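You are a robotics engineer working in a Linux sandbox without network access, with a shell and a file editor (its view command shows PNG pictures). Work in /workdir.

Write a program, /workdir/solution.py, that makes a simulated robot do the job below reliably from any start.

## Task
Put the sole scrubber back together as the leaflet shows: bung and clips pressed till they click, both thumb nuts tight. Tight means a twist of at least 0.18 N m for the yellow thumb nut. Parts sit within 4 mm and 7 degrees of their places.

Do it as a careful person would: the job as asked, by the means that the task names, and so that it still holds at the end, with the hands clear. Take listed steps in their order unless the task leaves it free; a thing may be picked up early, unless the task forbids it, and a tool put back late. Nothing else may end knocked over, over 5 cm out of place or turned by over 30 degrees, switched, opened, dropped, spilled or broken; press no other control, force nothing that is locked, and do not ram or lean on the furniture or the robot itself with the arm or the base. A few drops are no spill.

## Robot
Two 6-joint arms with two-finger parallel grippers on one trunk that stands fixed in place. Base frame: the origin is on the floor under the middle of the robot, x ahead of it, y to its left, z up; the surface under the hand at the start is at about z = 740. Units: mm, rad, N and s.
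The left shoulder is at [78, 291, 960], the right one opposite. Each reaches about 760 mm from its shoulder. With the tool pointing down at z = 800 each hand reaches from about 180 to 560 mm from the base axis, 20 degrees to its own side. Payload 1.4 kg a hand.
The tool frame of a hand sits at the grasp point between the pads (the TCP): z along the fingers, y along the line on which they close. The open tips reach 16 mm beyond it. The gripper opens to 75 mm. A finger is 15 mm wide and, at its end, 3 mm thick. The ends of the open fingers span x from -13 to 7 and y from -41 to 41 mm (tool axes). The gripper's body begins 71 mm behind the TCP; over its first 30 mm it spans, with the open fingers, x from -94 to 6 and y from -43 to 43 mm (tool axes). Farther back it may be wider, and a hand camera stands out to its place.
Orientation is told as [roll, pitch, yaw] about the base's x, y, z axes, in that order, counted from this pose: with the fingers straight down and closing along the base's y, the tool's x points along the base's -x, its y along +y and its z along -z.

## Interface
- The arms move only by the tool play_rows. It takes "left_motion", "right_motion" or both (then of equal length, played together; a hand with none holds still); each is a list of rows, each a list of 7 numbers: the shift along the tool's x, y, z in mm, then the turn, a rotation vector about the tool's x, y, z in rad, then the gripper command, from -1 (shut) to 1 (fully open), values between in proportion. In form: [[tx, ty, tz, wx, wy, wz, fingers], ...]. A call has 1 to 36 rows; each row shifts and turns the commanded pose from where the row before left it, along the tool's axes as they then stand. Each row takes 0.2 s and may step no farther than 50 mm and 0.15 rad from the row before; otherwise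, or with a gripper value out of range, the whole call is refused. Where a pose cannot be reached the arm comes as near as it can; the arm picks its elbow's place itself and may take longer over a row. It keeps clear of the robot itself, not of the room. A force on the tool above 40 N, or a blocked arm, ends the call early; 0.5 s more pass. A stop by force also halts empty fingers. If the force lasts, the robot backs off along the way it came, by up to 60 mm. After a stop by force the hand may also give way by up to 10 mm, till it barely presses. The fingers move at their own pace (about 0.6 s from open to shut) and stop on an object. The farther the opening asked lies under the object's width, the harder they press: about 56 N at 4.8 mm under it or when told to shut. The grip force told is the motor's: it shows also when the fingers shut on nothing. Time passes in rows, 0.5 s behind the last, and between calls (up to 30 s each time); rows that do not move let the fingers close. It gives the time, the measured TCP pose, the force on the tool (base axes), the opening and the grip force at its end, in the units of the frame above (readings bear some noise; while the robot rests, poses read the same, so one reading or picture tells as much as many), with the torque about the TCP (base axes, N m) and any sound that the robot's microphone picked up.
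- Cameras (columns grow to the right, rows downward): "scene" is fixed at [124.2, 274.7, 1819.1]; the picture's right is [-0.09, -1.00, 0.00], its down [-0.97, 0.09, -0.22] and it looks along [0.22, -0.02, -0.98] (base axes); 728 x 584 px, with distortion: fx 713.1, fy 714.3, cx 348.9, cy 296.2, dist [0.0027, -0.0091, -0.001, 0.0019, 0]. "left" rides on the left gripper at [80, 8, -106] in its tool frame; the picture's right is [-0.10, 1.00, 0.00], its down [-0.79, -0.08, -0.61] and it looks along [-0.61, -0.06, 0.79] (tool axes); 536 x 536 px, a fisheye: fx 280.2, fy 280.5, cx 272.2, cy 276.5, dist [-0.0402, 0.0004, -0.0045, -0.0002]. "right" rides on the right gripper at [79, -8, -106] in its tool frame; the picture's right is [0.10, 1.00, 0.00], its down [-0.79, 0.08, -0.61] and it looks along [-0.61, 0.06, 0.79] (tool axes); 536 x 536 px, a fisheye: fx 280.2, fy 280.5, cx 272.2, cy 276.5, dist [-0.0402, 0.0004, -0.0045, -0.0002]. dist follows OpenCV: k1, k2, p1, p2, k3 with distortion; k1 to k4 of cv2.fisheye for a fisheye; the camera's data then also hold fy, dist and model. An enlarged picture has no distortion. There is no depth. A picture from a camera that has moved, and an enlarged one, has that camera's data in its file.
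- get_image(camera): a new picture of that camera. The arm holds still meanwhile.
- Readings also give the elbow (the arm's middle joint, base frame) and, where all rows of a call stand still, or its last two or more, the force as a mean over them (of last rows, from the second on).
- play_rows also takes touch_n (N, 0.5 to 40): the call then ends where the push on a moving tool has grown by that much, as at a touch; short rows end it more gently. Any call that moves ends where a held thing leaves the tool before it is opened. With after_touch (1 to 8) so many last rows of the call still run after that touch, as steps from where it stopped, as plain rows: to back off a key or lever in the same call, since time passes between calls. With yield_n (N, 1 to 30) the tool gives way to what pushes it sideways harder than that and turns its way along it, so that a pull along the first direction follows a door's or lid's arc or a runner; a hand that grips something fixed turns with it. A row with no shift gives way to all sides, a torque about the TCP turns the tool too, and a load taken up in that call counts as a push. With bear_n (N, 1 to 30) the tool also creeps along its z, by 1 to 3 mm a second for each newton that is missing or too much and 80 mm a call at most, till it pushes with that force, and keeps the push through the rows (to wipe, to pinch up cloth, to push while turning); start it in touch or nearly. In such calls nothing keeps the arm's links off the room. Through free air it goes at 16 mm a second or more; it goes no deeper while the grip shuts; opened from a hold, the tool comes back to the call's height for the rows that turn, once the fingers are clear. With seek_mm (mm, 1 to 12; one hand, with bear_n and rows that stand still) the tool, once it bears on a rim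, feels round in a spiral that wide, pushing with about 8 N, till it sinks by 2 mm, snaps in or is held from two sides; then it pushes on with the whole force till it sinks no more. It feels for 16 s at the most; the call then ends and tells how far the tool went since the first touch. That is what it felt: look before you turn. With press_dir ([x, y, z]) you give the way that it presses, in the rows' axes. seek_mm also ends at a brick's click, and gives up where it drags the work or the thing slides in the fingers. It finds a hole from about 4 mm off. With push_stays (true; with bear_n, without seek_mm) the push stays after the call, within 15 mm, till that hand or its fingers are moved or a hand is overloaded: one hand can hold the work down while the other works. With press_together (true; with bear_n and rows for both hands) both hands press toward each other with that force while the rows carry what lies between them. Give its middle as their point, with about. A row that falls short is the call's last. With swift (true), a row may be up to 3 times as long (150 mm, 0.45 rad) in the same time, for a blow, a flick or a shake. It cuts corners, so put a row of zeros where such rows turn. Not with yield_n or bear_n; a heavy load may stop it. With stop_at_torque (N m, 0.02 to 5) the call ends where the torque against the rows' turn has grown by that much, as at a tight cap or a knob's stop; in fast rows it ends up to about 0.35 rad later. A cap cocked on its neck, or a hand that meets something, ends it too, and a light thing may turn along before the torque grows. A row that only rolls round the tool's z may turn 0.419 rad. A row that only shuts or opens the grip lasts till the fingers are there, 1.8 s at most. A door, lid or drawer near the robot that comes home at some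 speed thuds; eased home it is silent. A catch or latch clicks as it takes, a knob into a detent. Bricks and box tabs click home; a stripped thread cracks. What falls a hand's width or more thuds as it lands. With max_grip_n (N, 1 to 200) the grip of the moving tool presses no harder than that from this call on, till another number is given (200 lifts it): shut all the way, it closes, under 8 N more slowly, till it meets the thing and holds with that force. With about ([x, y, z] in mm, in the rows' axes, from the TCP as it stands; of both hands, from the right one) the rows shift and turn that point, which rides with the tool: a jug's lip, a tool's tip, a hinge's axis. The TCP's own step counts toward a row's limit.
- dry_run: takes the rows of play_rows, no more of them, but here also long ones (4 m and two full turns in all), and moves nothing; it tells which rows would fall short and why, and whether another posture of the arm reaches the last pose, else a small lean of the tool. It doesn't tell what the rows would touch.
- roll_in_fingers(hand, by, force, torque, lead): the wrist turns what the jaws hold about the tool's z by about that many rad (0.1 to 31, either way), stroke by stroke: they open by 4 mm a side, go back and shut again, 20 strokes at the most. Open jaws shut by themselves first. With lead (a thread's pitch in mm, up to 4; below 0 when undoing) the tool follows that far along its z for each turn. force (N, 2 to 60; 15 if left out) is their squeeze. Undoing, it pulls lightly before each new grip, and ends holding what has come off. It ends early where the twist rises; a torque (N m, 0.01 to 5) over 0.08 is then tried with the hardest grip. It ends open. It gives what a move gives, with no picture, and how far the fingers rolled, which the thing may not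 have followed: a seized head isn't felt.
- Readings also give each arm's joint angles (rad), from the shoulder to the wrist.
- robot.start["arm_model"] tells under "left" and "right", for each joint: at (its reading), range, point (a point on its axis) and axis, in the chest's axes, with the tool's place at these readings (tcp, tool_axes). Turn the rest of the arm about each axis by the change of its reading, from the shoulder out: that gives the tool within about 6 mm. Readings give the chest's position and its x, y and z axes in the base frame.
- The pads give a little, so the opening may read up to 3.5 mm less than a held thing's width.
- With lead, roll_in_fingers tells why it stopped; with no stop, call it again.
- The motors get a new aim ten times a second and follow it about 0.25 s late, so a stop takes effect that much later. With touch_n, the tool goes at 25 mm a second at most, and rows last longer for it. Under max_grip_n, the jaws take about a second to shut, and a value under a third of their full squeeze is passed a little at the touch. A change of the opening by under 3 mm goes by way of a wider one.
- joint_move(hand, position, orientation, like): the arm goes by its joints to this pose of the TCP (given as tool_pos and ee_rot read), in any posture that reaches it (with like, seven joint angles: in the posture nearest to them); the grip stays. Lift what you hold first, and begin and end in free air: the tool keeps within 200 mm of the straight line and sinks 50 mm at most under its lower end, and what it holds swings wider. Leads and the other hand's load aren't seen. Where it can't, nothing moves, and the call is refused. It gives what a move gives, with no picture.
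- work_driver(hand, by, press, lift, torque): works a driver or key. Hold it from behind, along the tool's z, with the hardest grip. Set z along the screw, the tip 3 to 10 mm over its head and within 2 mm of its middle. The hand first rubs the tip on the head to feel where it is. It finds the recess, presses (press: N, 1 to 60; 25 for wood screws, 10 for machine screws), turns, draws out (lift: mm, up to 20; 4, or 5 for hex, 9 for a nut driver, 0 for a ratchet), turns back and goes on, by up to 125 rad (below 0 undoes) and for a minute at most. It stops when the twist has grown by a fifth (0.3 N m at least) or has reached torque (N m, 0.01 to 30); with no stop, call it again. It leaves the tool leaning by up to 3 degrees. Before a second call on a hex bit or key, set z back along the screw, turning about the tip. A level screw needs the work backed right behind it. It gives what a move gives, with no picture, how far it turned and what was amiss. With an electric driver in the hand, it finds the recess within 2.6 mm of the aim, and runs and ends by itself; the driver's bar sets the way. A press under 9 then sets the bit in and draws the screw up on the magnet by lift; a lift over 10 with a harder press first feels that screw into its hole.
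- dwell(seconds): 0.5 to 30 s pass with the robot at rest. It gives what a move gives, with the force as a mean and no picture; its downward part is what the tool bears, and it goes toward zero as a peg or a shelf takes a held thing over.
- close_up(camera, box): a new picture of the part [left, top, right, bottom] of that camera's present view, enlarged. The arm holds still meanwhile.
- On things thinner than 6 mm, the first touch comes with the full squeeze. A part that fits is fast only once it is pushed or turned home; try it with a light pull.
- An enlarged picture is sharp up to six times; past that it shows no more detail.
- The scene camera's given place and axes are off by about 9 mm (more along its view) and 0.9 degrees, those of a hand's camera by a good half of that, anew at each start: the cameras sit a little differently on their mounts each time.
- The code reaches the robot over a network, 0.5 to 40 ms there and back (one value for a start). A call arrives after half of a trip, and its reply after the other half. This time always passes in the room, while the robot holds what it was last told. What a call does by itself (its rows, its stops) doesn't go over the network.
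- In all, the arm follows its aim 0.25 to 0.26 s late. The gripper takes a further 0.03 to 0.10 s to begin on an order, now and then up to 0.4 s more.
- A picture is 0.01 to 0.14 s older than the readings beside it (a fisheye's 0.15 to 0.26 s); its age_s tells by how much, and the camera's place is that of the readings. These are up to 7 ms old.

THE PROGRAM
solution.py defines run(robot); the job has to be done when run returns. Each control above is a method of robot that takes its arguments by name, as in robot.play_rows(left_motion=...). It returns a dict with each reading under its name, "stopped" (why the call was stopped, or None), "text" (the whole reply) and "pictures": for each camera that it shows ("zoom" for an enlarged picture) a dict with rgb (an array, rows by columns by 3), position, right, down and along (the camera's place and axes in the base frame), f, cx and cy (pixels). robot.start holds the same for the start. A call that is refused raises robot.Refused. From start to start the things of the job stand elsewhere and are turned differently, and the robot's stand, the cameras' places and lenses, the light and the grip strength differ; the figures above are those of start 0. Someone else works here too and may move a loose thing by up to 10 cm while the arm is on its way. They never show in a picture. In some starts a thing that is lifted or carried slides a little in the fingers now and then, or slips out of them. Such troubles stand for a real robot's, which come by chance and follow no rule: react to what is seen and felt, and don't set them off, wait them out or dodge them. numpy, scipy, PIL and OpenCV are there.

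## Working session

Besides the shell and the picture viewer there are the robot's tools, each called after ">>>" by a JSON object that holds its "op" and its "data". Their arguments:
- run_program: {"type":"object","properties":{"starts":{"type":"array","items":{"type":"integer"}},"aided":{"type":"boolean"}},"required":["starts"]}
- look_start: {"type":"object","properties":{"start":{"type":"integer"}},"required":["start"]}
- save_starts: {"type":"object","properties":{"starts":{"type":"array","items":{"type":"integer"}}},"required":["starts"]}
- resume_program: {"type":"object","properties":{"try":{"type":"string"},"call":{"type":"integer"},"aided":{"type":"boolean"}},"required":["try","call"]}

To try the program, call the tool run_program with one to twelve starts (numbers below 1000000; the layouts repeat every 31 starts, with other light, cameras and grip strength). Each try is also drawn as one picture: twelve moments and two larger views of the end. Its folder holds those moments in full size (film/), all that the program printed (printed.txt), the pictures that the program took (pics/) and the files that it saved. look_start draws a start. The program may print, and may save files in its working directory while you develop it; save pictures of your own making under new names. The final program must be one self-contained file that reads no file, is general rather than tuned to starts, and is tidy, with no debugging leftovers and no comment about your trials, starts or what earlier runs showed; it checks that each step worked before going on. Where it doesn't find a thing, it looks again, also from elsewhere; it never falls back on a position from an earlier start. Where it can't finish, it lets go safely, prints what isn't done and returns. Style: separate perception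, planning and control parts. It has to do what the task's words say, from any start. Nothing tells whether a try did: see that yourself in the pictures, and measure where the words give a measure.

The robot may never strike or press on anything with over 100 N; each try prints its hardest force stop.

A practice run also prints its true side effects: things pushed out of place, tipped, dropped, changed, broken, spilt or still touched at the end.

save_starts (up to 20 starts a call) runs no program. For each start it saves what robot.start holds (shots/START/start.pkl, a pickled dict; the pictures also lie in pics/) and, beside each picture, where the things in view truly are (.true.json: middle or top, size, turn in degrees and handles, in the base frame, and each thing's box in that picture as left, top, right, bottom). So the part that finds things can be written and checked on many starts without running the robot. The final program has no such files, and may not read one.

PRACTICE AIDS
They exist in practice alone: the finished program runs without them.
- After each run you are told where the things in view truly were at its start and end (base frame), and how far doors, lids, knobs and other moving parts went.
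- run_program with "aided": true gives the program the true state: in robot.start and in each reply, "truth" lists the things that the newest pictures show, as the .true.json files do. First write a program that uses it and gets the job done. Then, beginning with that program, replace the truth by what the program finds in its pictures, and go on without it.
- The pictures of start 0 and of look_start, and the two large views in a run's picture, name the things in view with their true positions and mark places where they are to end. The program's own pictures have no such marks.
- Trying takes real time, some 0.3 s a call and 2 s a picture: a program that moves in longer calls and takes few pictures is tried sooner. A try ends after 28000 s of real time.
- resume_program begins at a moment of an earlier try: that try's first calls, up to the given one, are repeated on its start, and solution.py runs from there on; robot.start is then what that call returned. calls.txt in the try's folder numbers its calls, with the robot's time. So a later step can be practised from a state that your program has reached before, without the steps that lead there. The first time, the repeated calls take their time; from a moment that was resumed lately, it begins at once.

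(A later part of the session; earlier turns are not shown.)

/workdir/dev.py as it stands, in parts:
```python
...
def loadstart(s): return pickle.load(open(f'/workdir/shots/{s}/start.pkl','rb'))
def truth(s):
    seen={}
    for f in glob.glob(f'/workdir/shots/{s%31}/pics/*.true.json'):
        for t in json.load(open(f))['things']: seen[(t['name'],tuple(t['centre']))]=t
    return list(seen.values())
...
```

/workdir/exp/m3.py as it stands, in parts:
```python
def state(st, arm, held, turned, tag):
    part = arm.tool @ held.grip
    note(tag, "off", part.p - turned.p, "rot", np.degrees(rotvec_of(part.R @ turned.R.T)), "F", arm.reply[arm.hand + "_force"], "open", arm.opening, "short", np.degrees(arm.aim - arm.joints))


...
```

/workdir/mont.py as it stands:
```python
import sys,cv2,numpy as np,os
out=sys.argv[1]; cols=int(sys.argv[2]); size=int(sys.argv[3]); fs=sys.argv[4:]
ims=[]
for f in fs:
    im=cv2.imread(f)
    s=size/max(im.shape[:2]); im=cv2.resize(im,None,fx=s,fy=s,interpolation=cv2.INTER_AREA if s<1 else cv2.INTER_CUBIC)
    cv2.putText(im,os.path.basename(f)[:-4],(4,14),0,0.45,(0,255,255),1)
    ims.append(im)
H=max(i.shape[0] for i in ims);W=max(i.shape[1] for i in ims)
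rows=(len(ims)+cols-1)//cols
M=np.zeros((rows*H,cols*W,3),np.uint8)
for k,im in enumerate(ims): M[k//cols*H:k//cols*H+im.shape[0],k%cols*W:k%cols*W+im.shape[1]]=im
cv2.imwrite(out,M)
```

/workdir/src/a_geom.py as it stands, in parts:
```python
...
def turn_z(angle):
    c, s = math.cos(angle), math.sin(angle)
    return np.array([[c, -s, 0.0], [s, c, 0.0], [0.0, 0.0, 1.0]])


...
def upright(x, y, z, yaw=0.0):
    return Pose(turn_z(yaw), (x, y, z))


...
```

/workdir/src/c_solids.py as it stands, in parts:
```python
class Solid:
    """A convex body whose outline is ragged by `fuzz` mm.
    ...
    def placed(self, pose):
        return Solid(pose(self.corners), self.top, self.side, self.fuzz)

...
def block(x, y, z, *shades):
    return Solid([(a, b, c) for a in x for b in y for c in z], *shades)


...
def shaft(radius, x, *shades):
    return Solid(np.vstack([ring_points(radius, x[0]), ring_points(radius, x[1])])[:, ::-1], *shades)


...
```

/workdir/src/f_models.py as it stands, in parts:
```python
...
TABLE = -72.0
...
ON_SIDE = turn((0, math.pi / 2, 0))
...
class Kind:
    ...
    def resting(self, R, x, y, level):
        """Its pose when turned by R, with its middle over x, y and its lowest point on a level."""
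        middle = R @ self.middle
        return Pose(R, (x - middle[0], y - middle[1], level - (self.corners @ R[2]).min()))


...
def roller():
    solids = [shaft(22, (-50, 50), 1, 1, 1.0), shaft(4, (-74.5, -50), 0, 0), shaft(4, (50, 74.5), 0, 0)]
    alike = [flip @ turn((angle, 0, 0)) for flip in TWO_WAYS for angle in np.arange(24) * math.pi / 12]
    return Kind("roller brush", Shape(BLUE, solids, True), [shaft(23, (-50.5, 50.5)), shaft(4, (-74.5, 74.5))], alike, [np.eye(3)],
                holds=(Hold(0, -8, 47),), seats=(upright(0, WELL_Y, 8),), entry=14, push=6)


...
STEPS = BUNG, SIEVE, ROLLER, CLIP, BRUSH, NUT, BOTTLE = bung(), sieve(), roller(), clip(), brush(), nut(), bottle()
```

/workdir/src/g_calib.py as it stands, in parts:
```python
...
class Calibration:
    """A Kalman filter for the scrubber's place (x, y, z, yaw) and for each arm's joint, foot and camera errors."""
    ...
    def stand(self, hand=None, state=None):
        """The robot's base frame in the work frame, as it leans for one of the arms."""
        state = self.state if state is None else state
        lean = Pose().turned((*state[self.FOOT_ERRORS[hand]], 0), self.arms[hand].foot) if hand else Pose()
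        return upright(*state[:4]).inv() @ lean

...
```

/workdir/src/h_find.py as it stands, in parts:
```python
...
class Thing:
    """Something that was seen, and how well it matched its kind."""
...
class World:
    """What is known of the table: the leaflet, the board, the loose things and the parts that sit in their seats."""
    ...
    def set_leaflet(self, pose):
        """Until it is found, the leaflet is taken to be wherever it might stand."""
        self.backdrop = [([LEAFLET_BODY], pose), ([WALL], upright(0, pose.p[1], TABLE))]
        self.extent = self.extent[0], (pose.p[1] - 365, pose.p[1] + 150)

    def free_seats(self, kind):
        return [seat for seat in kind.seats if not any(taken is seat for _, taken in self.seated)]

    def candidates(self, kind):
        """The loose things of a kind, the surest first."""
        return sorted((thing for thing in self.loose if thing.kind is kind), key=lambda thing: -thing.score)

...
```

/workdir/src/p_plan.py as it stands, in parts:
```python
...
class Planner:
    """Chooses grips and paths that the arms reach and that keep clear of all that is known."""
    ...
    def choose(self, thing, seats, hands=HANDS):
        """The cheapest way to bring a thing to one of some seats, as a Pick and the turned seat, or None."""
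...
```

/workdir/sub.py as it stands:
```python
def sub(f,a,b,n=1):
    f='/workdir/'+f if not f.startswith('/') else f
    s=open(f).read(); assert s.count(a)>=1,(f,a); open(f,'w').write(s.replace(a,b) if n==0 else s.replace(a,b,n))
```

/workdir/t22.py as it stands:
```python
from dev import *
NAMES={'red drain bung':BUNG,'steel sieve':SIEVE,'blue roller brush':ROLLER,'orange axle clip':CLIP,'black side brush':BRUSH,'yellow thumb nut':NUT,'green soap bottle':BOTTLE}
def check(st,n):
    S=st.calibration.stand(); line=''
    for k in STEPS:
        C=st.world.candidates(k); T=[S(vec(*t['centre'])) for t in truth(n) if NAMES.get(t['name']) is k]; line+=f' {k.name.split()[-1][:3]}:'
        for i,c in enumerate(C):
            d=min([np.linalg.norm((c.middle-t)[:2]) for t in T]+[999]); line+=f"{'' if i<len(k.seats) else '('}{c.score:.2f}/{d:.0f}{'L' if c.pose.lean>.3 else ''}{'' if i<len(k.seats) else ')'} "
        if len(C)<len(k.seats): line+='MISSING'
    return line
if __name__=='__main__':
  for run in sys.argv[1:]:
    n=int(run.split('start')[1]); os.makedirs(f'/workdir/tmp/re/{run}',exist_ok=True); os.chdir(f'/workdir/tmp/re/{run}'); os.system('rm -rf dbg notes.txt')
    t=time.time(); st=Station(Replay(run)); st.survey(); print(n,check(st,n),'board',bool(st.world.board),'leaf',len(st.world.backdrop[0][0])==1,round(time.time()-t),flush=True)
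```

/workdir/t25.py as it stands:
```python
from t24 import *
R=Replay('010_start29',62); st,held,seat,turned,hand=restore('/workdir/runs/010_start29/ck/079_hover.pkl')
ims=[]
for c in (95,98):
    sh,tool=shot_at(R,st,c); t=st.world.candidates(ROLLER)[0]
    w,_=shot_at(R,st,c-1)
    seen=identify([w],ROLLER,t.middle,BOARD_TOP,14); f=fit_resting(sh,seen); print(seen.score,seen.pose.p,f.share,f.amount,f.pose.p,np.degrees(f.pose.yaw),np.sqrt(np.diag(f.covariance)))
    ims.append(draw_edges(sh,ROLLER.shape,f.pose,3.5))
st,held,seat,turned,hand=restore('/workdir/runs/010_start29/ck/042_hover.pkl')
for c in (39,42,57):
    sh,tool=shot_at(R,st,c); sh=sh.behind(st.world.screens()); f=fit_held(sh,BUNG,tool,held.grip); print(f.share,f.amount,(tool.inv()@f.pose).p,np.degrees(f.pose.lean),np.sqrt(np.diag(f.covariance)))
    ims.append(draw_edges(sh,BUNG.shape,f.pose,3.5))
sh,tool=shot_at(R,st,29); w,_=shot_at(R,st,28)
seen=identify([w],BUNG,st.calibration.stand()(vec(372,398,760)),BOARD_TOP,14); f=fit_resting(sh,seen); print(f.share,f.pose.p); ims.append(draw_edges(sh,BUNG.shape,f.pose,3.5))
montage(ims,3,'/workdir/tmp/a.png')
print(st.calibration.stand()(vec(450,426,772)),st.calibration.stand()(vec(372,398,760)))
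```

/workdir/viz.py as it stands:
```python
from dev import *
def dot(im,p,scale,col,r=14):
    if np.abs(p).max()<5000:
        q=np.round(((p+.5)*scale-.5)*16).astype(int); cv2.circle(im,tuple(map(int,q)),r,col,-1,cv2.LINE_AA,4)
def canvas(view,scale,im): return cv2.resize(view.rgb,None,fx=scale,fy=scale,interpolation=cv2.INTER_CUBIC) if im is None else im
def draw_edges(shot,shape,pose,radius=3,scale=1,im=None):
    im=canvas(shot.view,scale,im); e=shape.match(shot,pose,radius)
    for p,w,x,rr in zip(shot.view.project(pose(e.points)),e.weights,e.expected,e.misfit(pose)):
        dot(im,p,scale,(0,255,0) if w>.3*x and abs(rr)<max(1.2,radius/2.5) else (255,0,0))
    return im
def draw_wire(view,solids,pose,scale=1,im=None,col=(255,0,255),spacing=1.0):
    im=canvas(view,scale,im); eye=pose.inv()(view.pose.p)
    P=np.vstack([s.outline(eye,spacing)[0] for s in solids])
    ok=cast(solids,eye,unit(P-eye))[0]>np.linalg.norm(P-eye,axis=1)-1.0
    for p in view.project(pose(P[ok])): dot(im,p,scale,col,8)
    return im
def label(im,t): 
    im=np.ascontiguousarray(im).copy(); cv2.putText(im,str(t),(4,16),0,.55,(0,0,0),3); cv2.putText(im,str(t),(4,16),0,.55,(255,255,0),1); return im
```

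View /workdir/tmp/a.png

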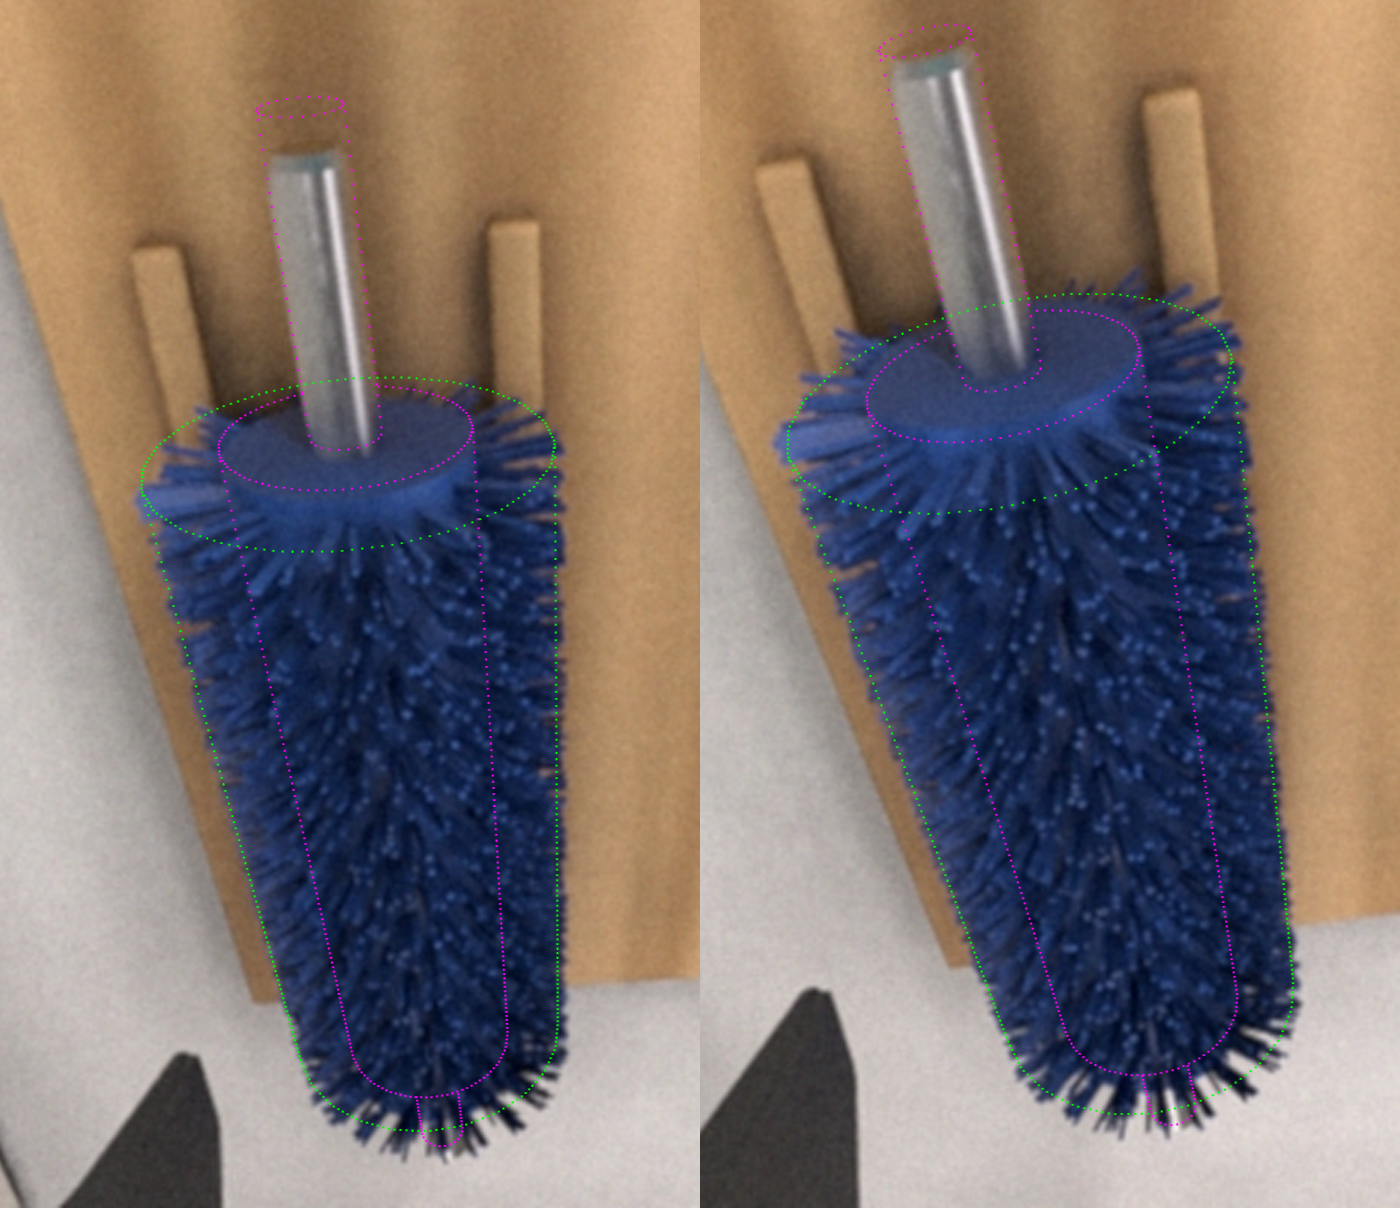

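```bash
cd /workdir; python3 mont.py tmp/a.png 6 270 runs/007_start4/pics/*zoom.png; ls runs/007_start4/pics/*zoom.png | wc -l
```

```text
33
```

View /workdir/tmp/a.png

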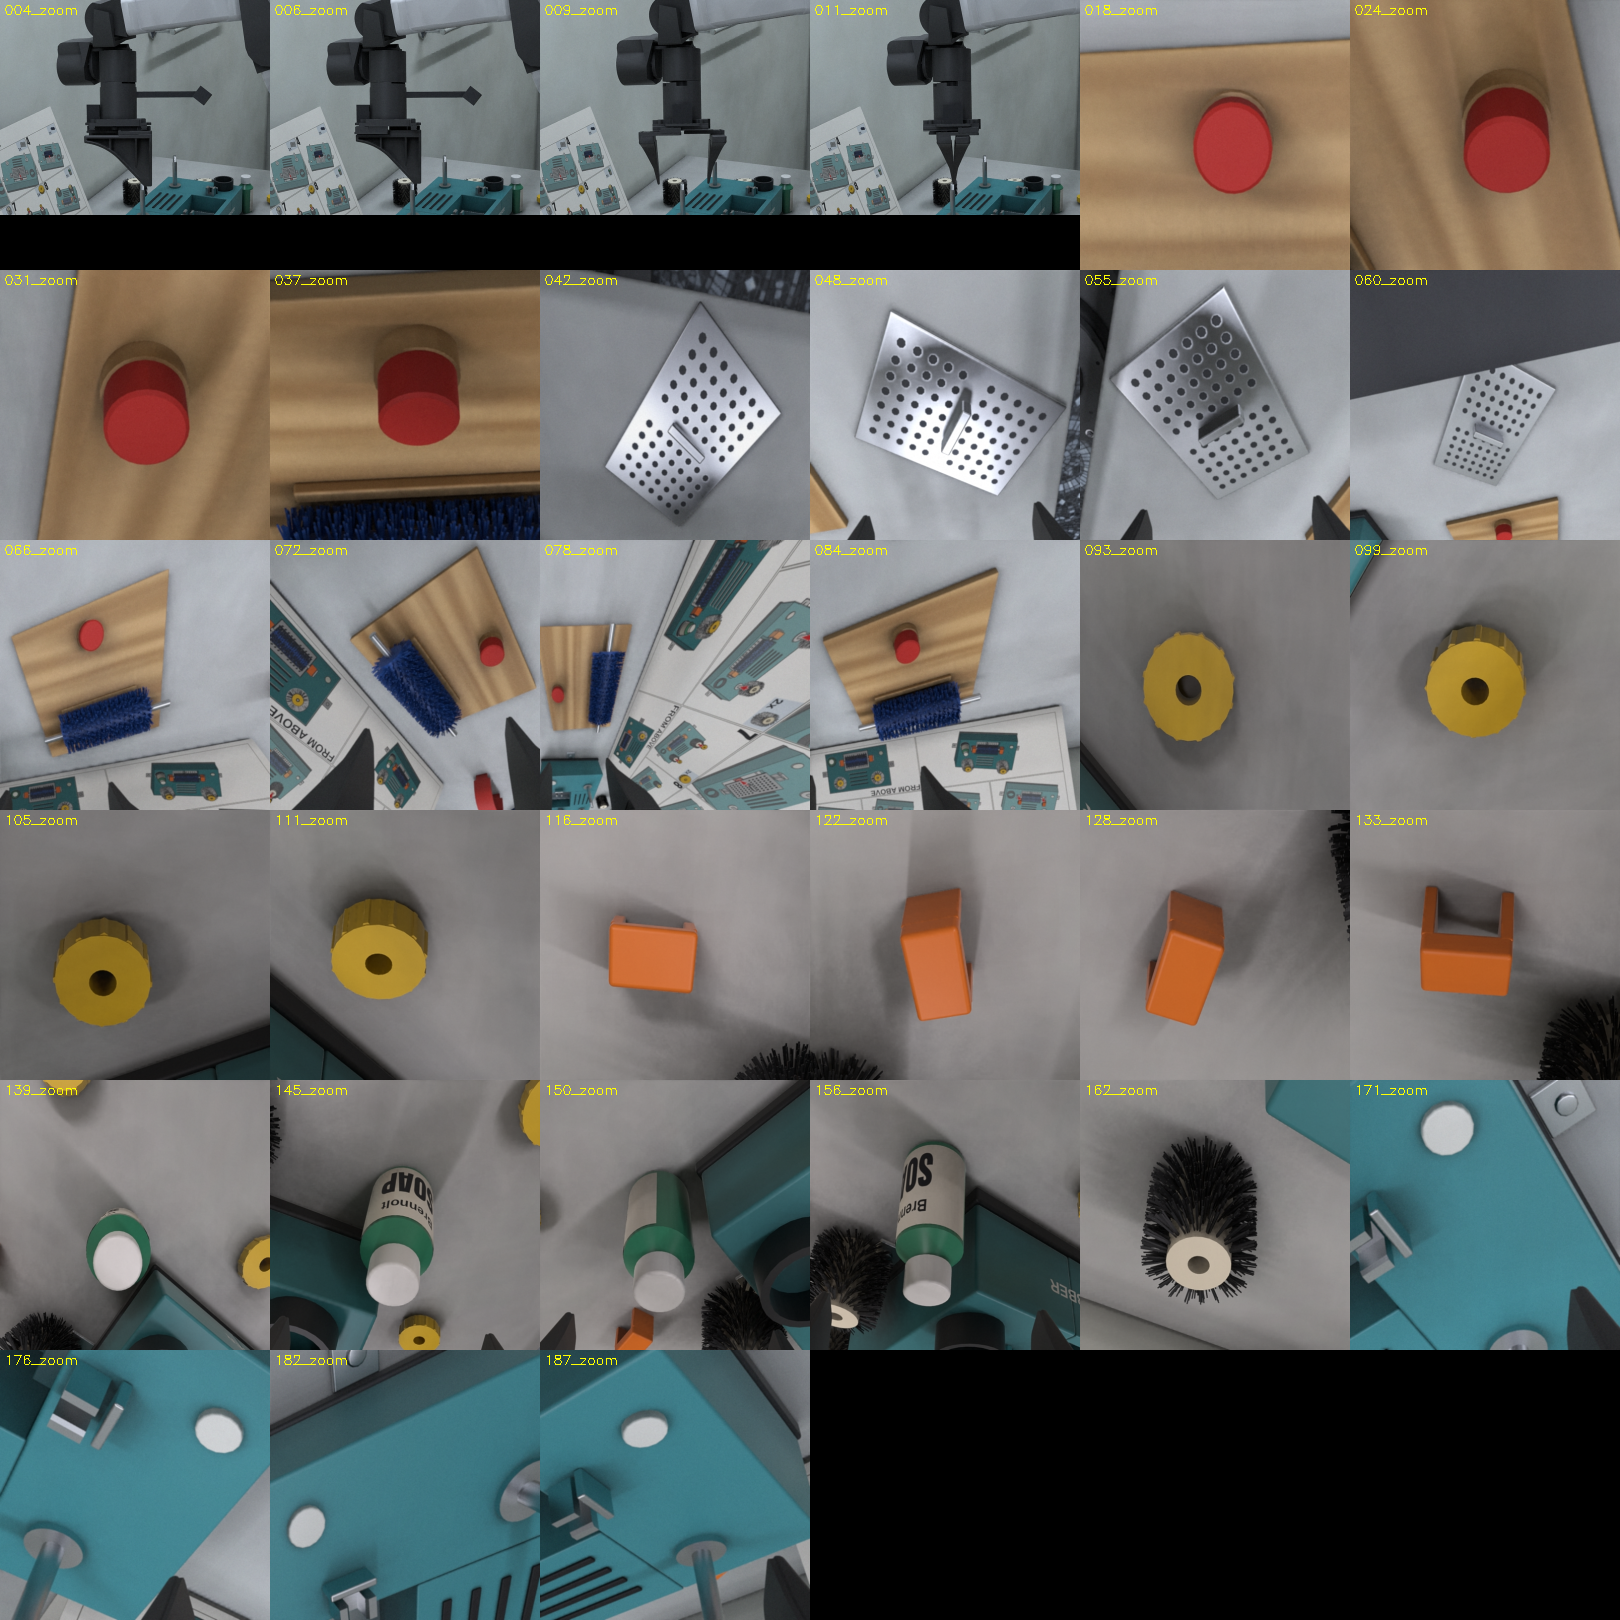

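```bash
cd /workdir; python3 - <<'EOF'
import cv2,numpy as np
a=cv2.imread('runs/007_start4/pics/084_zoom.png')[260:420,90:360]; b=cv2.imread('runs/007_start4/pics/066_zoom.png')[280:440,80:350]
cv2.imwrite('tmp/a.png',cv2.resize(np.vstack([a,b]),None,fx=4,fy=4,interpolation=cv2.INTER_CUBIC))
EOF
```

```text
(no output)
```

View /workdir/tmp/a.png

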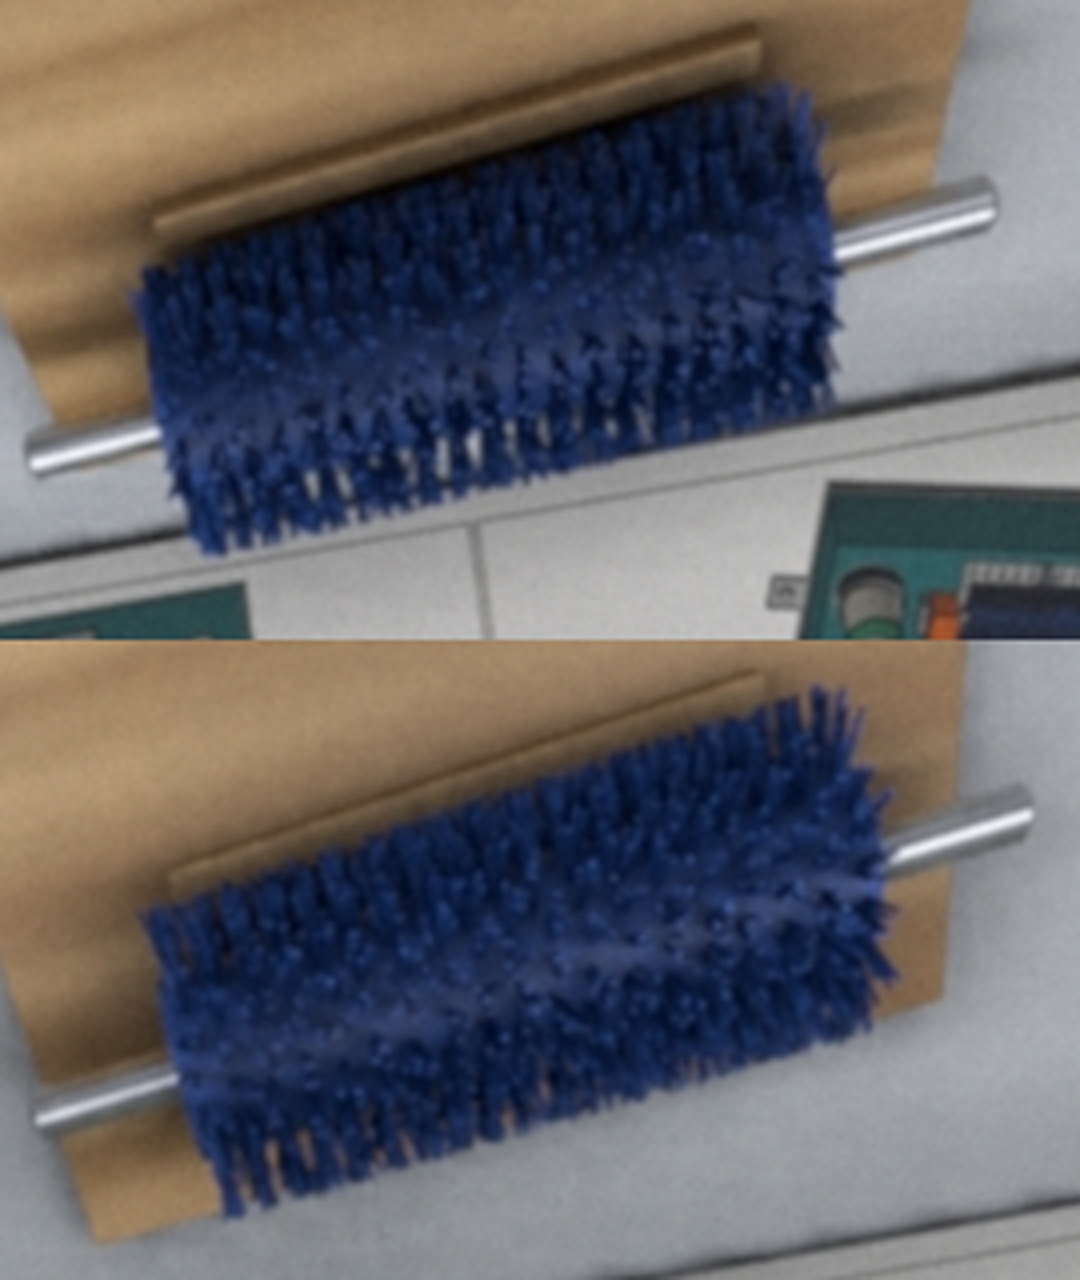

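```bash
cd /workdir; python3 - <<'EOF'
from sub import sub
sub('src/f_models.py','''    solids = [shaft(22, (-50, 50), 1, 1, 1.0), shaft(4, (-74.5, -50), 0, 0), shaft(4, (50, 74.5), 0, 0)]
''','''    bristles = Solid(np.vstack([shaft(23, (-43, 43)).corners, shaft(20, (-47, 47)).corners]), 1, 1, fuzz=1.0)
    solids = [bristles, shaft(14, (-49, 49), 1, 1), shaft(4, (-73, -49), 0, 0), shaft(4, (49, 73), 0, 0)]
''')
EOF
python3 t25.py; python3 t22.py 009_start29 009_start17 009_start13 2>&1 | tail -50 | cut -c1-200
```

```text
0.9222826149358764 [-335.88   29.09  -39.9 ] 0.7405452470217435 114.5296984970588 [-338.11   28.65  -39.94] 7.168026192193012 [0.   0.   0.01 0.33 0.21 0.79]
0.9136716441612268 [-332.84   29.09  -39.9 ] 0.78183194199482 137.3594015828769 [-335.24   29.54  -39.91] 6.727712110173826 [0.   0.   0.01 0.41 0.21 0.78]
0.6979636732560597 38.66718749838571 [ 3.97  0.54 27.06] 0.7403611705137015 [0.   0.   0.   0.1  0.3  0.24]
0.7810878787221562 30.462427270164092 [ 2.41  0.49 28.34] 2.5036498415804167 [0.02 0.02 0.03 0.47 1.68 1.1 ]
0.6787679716192111 22.399343063433967 [ 3.03  0.61 27.36] 5.020331945347776 [0.07 0.03 0.04 0.61 2.63 2.23]
0.8563915267816468 [-307.36  -48.4   -62.92]
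[-338.14   24.92  -40.61] [-309.63  -52.89  -52.61]
29  bun:0.93/4 (0.71/248)  sie:0.87/3  bru:0.91/2  cli:0.90/3 0.89/2  bru:0.81/4 0.75/2  nut:0.92/3 0.90/2  bot:0.78/1  board True leaf True 16
17  bun:0.92/3  sie:0.85/4  bru:0.91/7  cli:0.89/4 0.89/3  bru:0.79/5 0.78/7  nut:0.92/4 0.91/3  bot:0.87/2  board True leaf True 13
13  bun:0.93/12 (0.70/312)  sie:0.87/5  bru:0.92/14  cli:0.91/8 0.73/8  bru:0.81/7 MISSING nut:0.91/10 0.91/5  bot:0.87/12  board True leaf True 13
```

View /workdir/tmp/a.png

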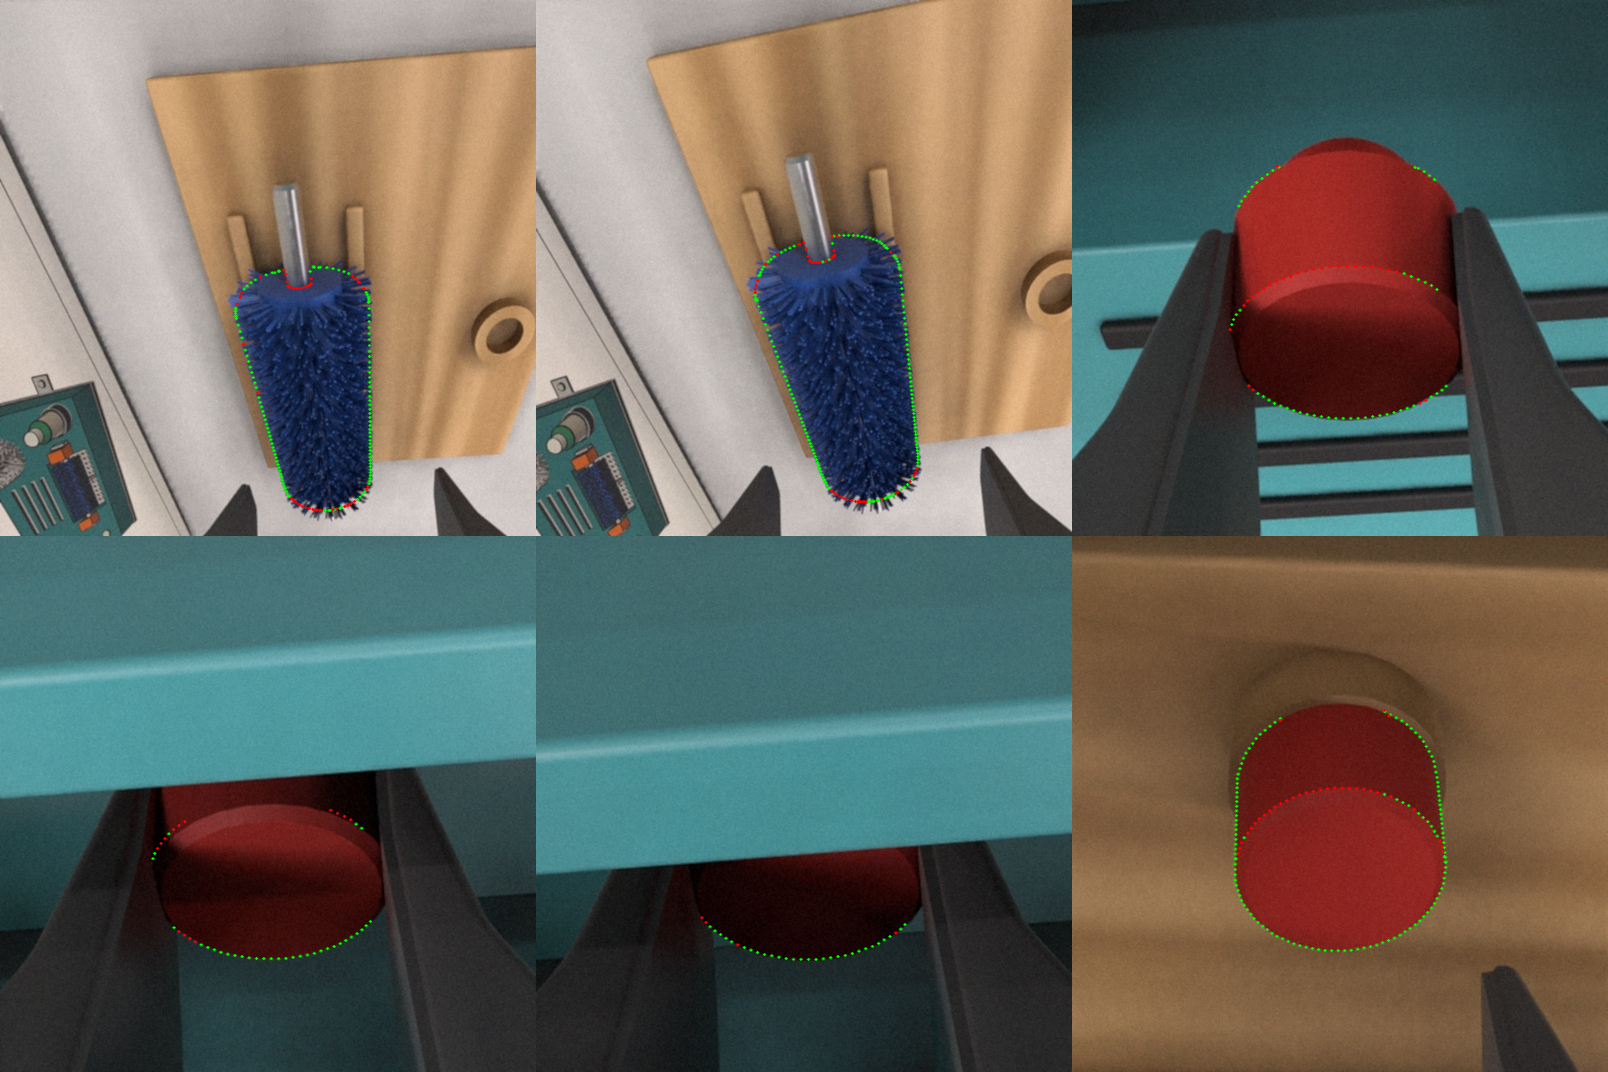

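```bash
cd /workdir; cat > t18.py <<'EOF'
from viz import *
import time
B=pickle.load(open('/workdir/tmp/bases.pkl','rb'))
NAMES={'red drain bung':BUNG,'steel sieve':SIEVE,'blue roller brush':ROLLER,'orange axle clip':CLIP,'black side brush':BRUSH,'yellow thumb nut':NUT,'green soap bottle':BOTTLE}
def setup(s):
    d=loadstart(s); cal=Calibration(d); x,y,yaw=B[s]; cal.state[[0,1,3]]=x,y,yaw; S=cal.stand(); w=World(); w.set_leaflet(upright(-240,114,TABLE))
    for t in truth(s):
        P=S@upright(*t['centre'][:2],740,math.radians(t['yaw']))
        if t['name']=='leaflet' and abs(P.p[0])<500: w.set_leaflet(P@upright(0,-72,0))
        if 'draining' in t['name']: w.board=block((-t['size'][0]/2,t['size'][0]/2),(-t['size'][1]/2,t['size'][1]/2),(0,9)).placed(P)
        if t['name'] in NAMES:
            k=NAMES[t['name']]; R=turn_z(math.radians(t['yaw']))
            if k is CLIP and t['tilt']>60: R=R@ON_SIDE
            w.loose.append(Thing(k,S@k.resting(R,*t['centre'][:2],t['foot_top_z'][0] if k is not ROLLER else t['centre'][2]-23),1))
    return cal,w
if __name__=='__main__':
  for s in map(int,sys.argv[1:]) if len(sys.argv)>1 else range(31):
    cal,w=setup(s); line=f'{s:2d} {B[s][0]:.0f},{B[s][1]:.0f} '; t0=time.time()
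    for k in STEPS:
        for n in range(len(k.seats)):
            c=w.candidates(k)
            if not c: line+=' ---- |'; w.seated.append((k,w.free_seats(k)[0])); continue
            P=Planner(cal,w,c[0]); r=P.choose(c[0],w.free_seats(k)); w.loose.remove(c[0])
            if r:
                pick,seat,turned=r; tl=math.degrees(pick.tilt)
                line+=f' {k.name.split()[-1][:3]} {pick.hand[0]}{tl:.0f} {P.last_cost:.1f}|'
            else: seat=w.free_seats(k)[0]; line+=f' {k.name.split()[-1][:3]} NONE{c[0].pose.p[:2].round()}|'
            w.seated.append((k,seat))
    print(line,round(time.time()-t0),flush=True)
EOF
(python3 t18.py $(seq 0 15) > tmp/p0.txt & python3 t18.py $(seq 16 30) > tmp/p1.txt; wait); cat tmp/p0.txt tmp/p1.txt
```

```text
 0 452,192  bun l15 0.1| sie l22 1.3| bru l15 0.2| cli l7 0.2| cli NONE[214. 155.]| bru l30 1.1| bru l22 0.1| nut l22 0.2| nut l15 0.0| bot r22 0.1| 2
 1 376,47  bun l15 0.1| sie l15 0.1| bru l15 0.2| cli NONE[ 236. -124.]| cli r15 0.1| bru r22 0.5| bru r38 0.4| nut l15 0.3| nut r30 0.3| bot r15 0.0| 2
 2 358,447  bun l15 0.1| sie l15 0.1| bru l15 0.2| cli l15 0.2| cli l45 0.6| bru l22 0.2| bru l15 0.0| nut l38 0.3| nut l15 0.0| bot l15 0.0| 1
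 3 484,36  bun l15 0.1| sie l15 0.2| bru l15 0.2| cli l30 0.3| cli l22 0.3| bru NONE[  8. 176.]| bru r30 0.3| nut r30 0.2| nut r45 0.8| bot r15 0.0| 2
 4 396,56  bun l15 0.1| sie l7 0.2| bru l15 0.2| cli NONE[-24. 189.]| cli r15 0.1| bru r30 0.2| bru r45 0.5| nut r15 0.1| nut l-7 0.7| bot r15 0.1| 2
 5 472,200  bun l15 0.1| sie l15 0.1| bru l15 0.2| cli l-7 2.7| cli l22 0.3| bru l38 0.3| bru r53 0.6| nut l15 0.0| nut l22 0.1| bot l45 0.9| 3
 6 480,316  bun l15 0.1| sie l15 0.0| bru l7 0.4| cli l15 0.2| cli l30 0.4| bru l22 0.1| bru l22 0.5| nut l15 0.1| ---- | bot l15 0.0| 1
 7 505,177  bun l15 0.1| sie l15 0.1| bru l15 0.3| cli l15 0.2| cli l15 0.2| bru NONE[ 24. 153.]| bru l38 0.4| nut l30 0.2| nut NONE[158.  10.]| bot r30 0.2| 2
 8 468,-20  bun l30 4.1| sie l15 0.1| bru l15 0.2| cli l15 0.1| cli r45 1.5| bru r22 0.1| bru r45 0.5| nut l30 0.3| nut r22 0.1| bot r60 1.1| 4
 9 412,64  bun l15 0.1| sie l15 0.1| bru l15 0.2| cli r15 0.2| cli NONE[-154.   89.]| bru r22 0.1| bru r45 0.4| nut r22 0.1| nut l7 0.2| bot r53 0.6| 2
10 524,84  bun l15 0.1| sie l15 0.0| bru l15 0.3| cli l22 0.3| cli l15 0.1| bru NONE[128. 144.]| bru r45 0.4| nut r38 0.4| nut l30 0.3| bot r15 0.0| 2
11 476,4  bun l15 0.2| sie l15 0.1| bru l15 0.2| cli r15 0.1| cli NONE[-24. 119.]| bru r22 1.4| bru r45 0.4| nut r22 0.1| nut l22 0.1| bot r15 0.0| 3
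12 404,192  bun l15 0.1| sie l15 0.1| bru l15 0.2| cli l22 0.3| cli NONE[ 90. 246.]| bru l15 0.0| bru l38 0.3| nut l15 0.0| nut l22 0.2| bot r15 0.0| 1
13 456,312  bun l15 0.1| sie NONE[  32. -184.]| bru l15 0.2| cli l7 0.6| cli NONE[43. 79.]| bru l15 0.0| bru l15 0.1| nut l15 0.0| nut l15 0.0| bot l22 0.1| 1
14 520,44  bun l15 0.1| sie l15 0.1| bru l15 0.2| cli r22 0.3| cli l15 0.2| bru l30 0.2| bru r45 0.4| nut r38 0.4| nut NONE[231.  19.]| bot r15 0.0| 2
15 448,-308  bun r30 3.0| sie r15 0.2| bru NONE[-173.   -3.]| cli r7 0.1| cli r15 1.8| bru r15 0.0| bru r-7 1.0| nut r15 0.0| nut NONE[ 207. -157.]| bot r15 0.1| 3
16 400,324  bun l15 0.1| sie l15 0.1| bru l15 0.3| cli l30 0.8| cli l22 0.4| bru l53 1.1| bru l15 0.1| nut l45 0.9| nut l0 0.3| bot l15 0.3| 4
17 532,-92  bun NONE[-266.  -60.]| sie l30 0.3| bru NONE[-272.   21.]| cli NONE[-363. -120.]| cli NONE[127.  40.]| bru r15 0.1| bru r45 0.5| nut r15 0.1| nut r45 0.5| bot r22 0.1| 2
18 532,28  bun l22 0.2| sie l22 0.2| bru l22 0.4| cli l30 0.4| cli r22 0.2| bru r38 0.3| bru r53 1.2| nut l38 0.3| nut r38 0.4| bot r15 0.0| 2
19 472,-112  bun l22 1.8| sie r22 0.2| bru l22 0.4| cli NONE[ 45. 119.]| cli r15 0.2| bru r15 0.0| bru r30 0.2| nut r15 0.0| nut r30 0.2| bot r30 0.2| 2
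20 376,156  bun l15 0.1| sie NONE[-279. -166.]| bru l15 0.2| cli NONE[ 150. -193.]| cli NONE[ -69. -191.]| bru l30 0.8| bru l22 0.2| nut r30 0.2| nut l15 0.0| bot r15 0.0| 2
21 408,140  bun l15 0.1| sie l15 0.1| bru l15 0.2| cli r7 2.2| cli l7 1.5| bru r38 0.3| bru l45 0.5| nut l0 0.9| nut l22 0.2| bot l15 0.0| 3
22 468,-108  bun NONE[-261.   -6.]| sie NONE[-382. -109.]| bru NONE[-255.   76.]| cli NONE[-154. -123.]| cli r7 2.6| bru r30 0.3| bru r38 0.5| nut r15 0.0| nut r30 0.2| bot r15 0.0| 3
23 477,-36  bun l22 0.2| sie l22 0.2| bru l22 0.3| cli NONE[ 69. 147.]| cli NONE[ 43. 215.]| bru r22 0.1| bru r53 0.7| nut r22 0.1| nut r38 0.3| bot r15 0.0| 2
24 460,96  bun l15 0.1| sie l22 0.2| bru l15 0.2| cli l15 0.1| cli l22 0.2| bru l30 2.8| bru r38 0.3| nut r30 0.2| nut NONE[171. 112.]| bot l45 3.3| 4
25 504,60  bun l15 0.1| sie l15 0.1| bru l15 0.3| cli l15 0.2| cli NONE[-105.  -91.]| bru l30 0.2| bru r38 0.3| nut NONE[ 14. 176.]| nut r38 0.3| bot r15 0.0| 2
26 464,-336  bun r30 2.5| sie NONE[-288. -147.]| bru r22 3.2| cli r15 0.1| cli NONE[-164.   90.]| bru r15 0.0| bru r22 0.2| nut r15 0.1| nut r45 0.5| bot r15 0.0| 2
27 444,216  bun l15 0.1| sie l15 0.1| bru l15 0.3| cli l15 0.1| cli NONE[  11. -103.]| bru l45 0.4| bru l22 0.1| nut l30 0.3| nut l15 0.0| bot l22 0.1| 2
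28 524,152  bun l15 0.1| sie l15 0.1| bru l15 0.3| cli NONE[205. 139.]| cli l15 0.2| bru r53 0.6| bru l45 0.5| nut l22 0.2| nut l38 0.4| bot r30 0.2| 2
29 432,108  bun l15 0.1| sie l15 0.1| bru l15 0.2| cli r15 0.1| cli l15 0.1| bru r30 0.2| bru r53 0.9| nut l38 0.4| nut r30 0.2| bot r15 0.0| 2
30 416,-48  bun l15 0.2| sie l15 0.1| bru l15 0.1| cli NONE[-158.  -98.]| cli NONE[ 24. 187.]| bru l15 0.2| bru r15 0.1| nut r15 0.0| nut r30 0.3| bot r15 0.0| 1
```

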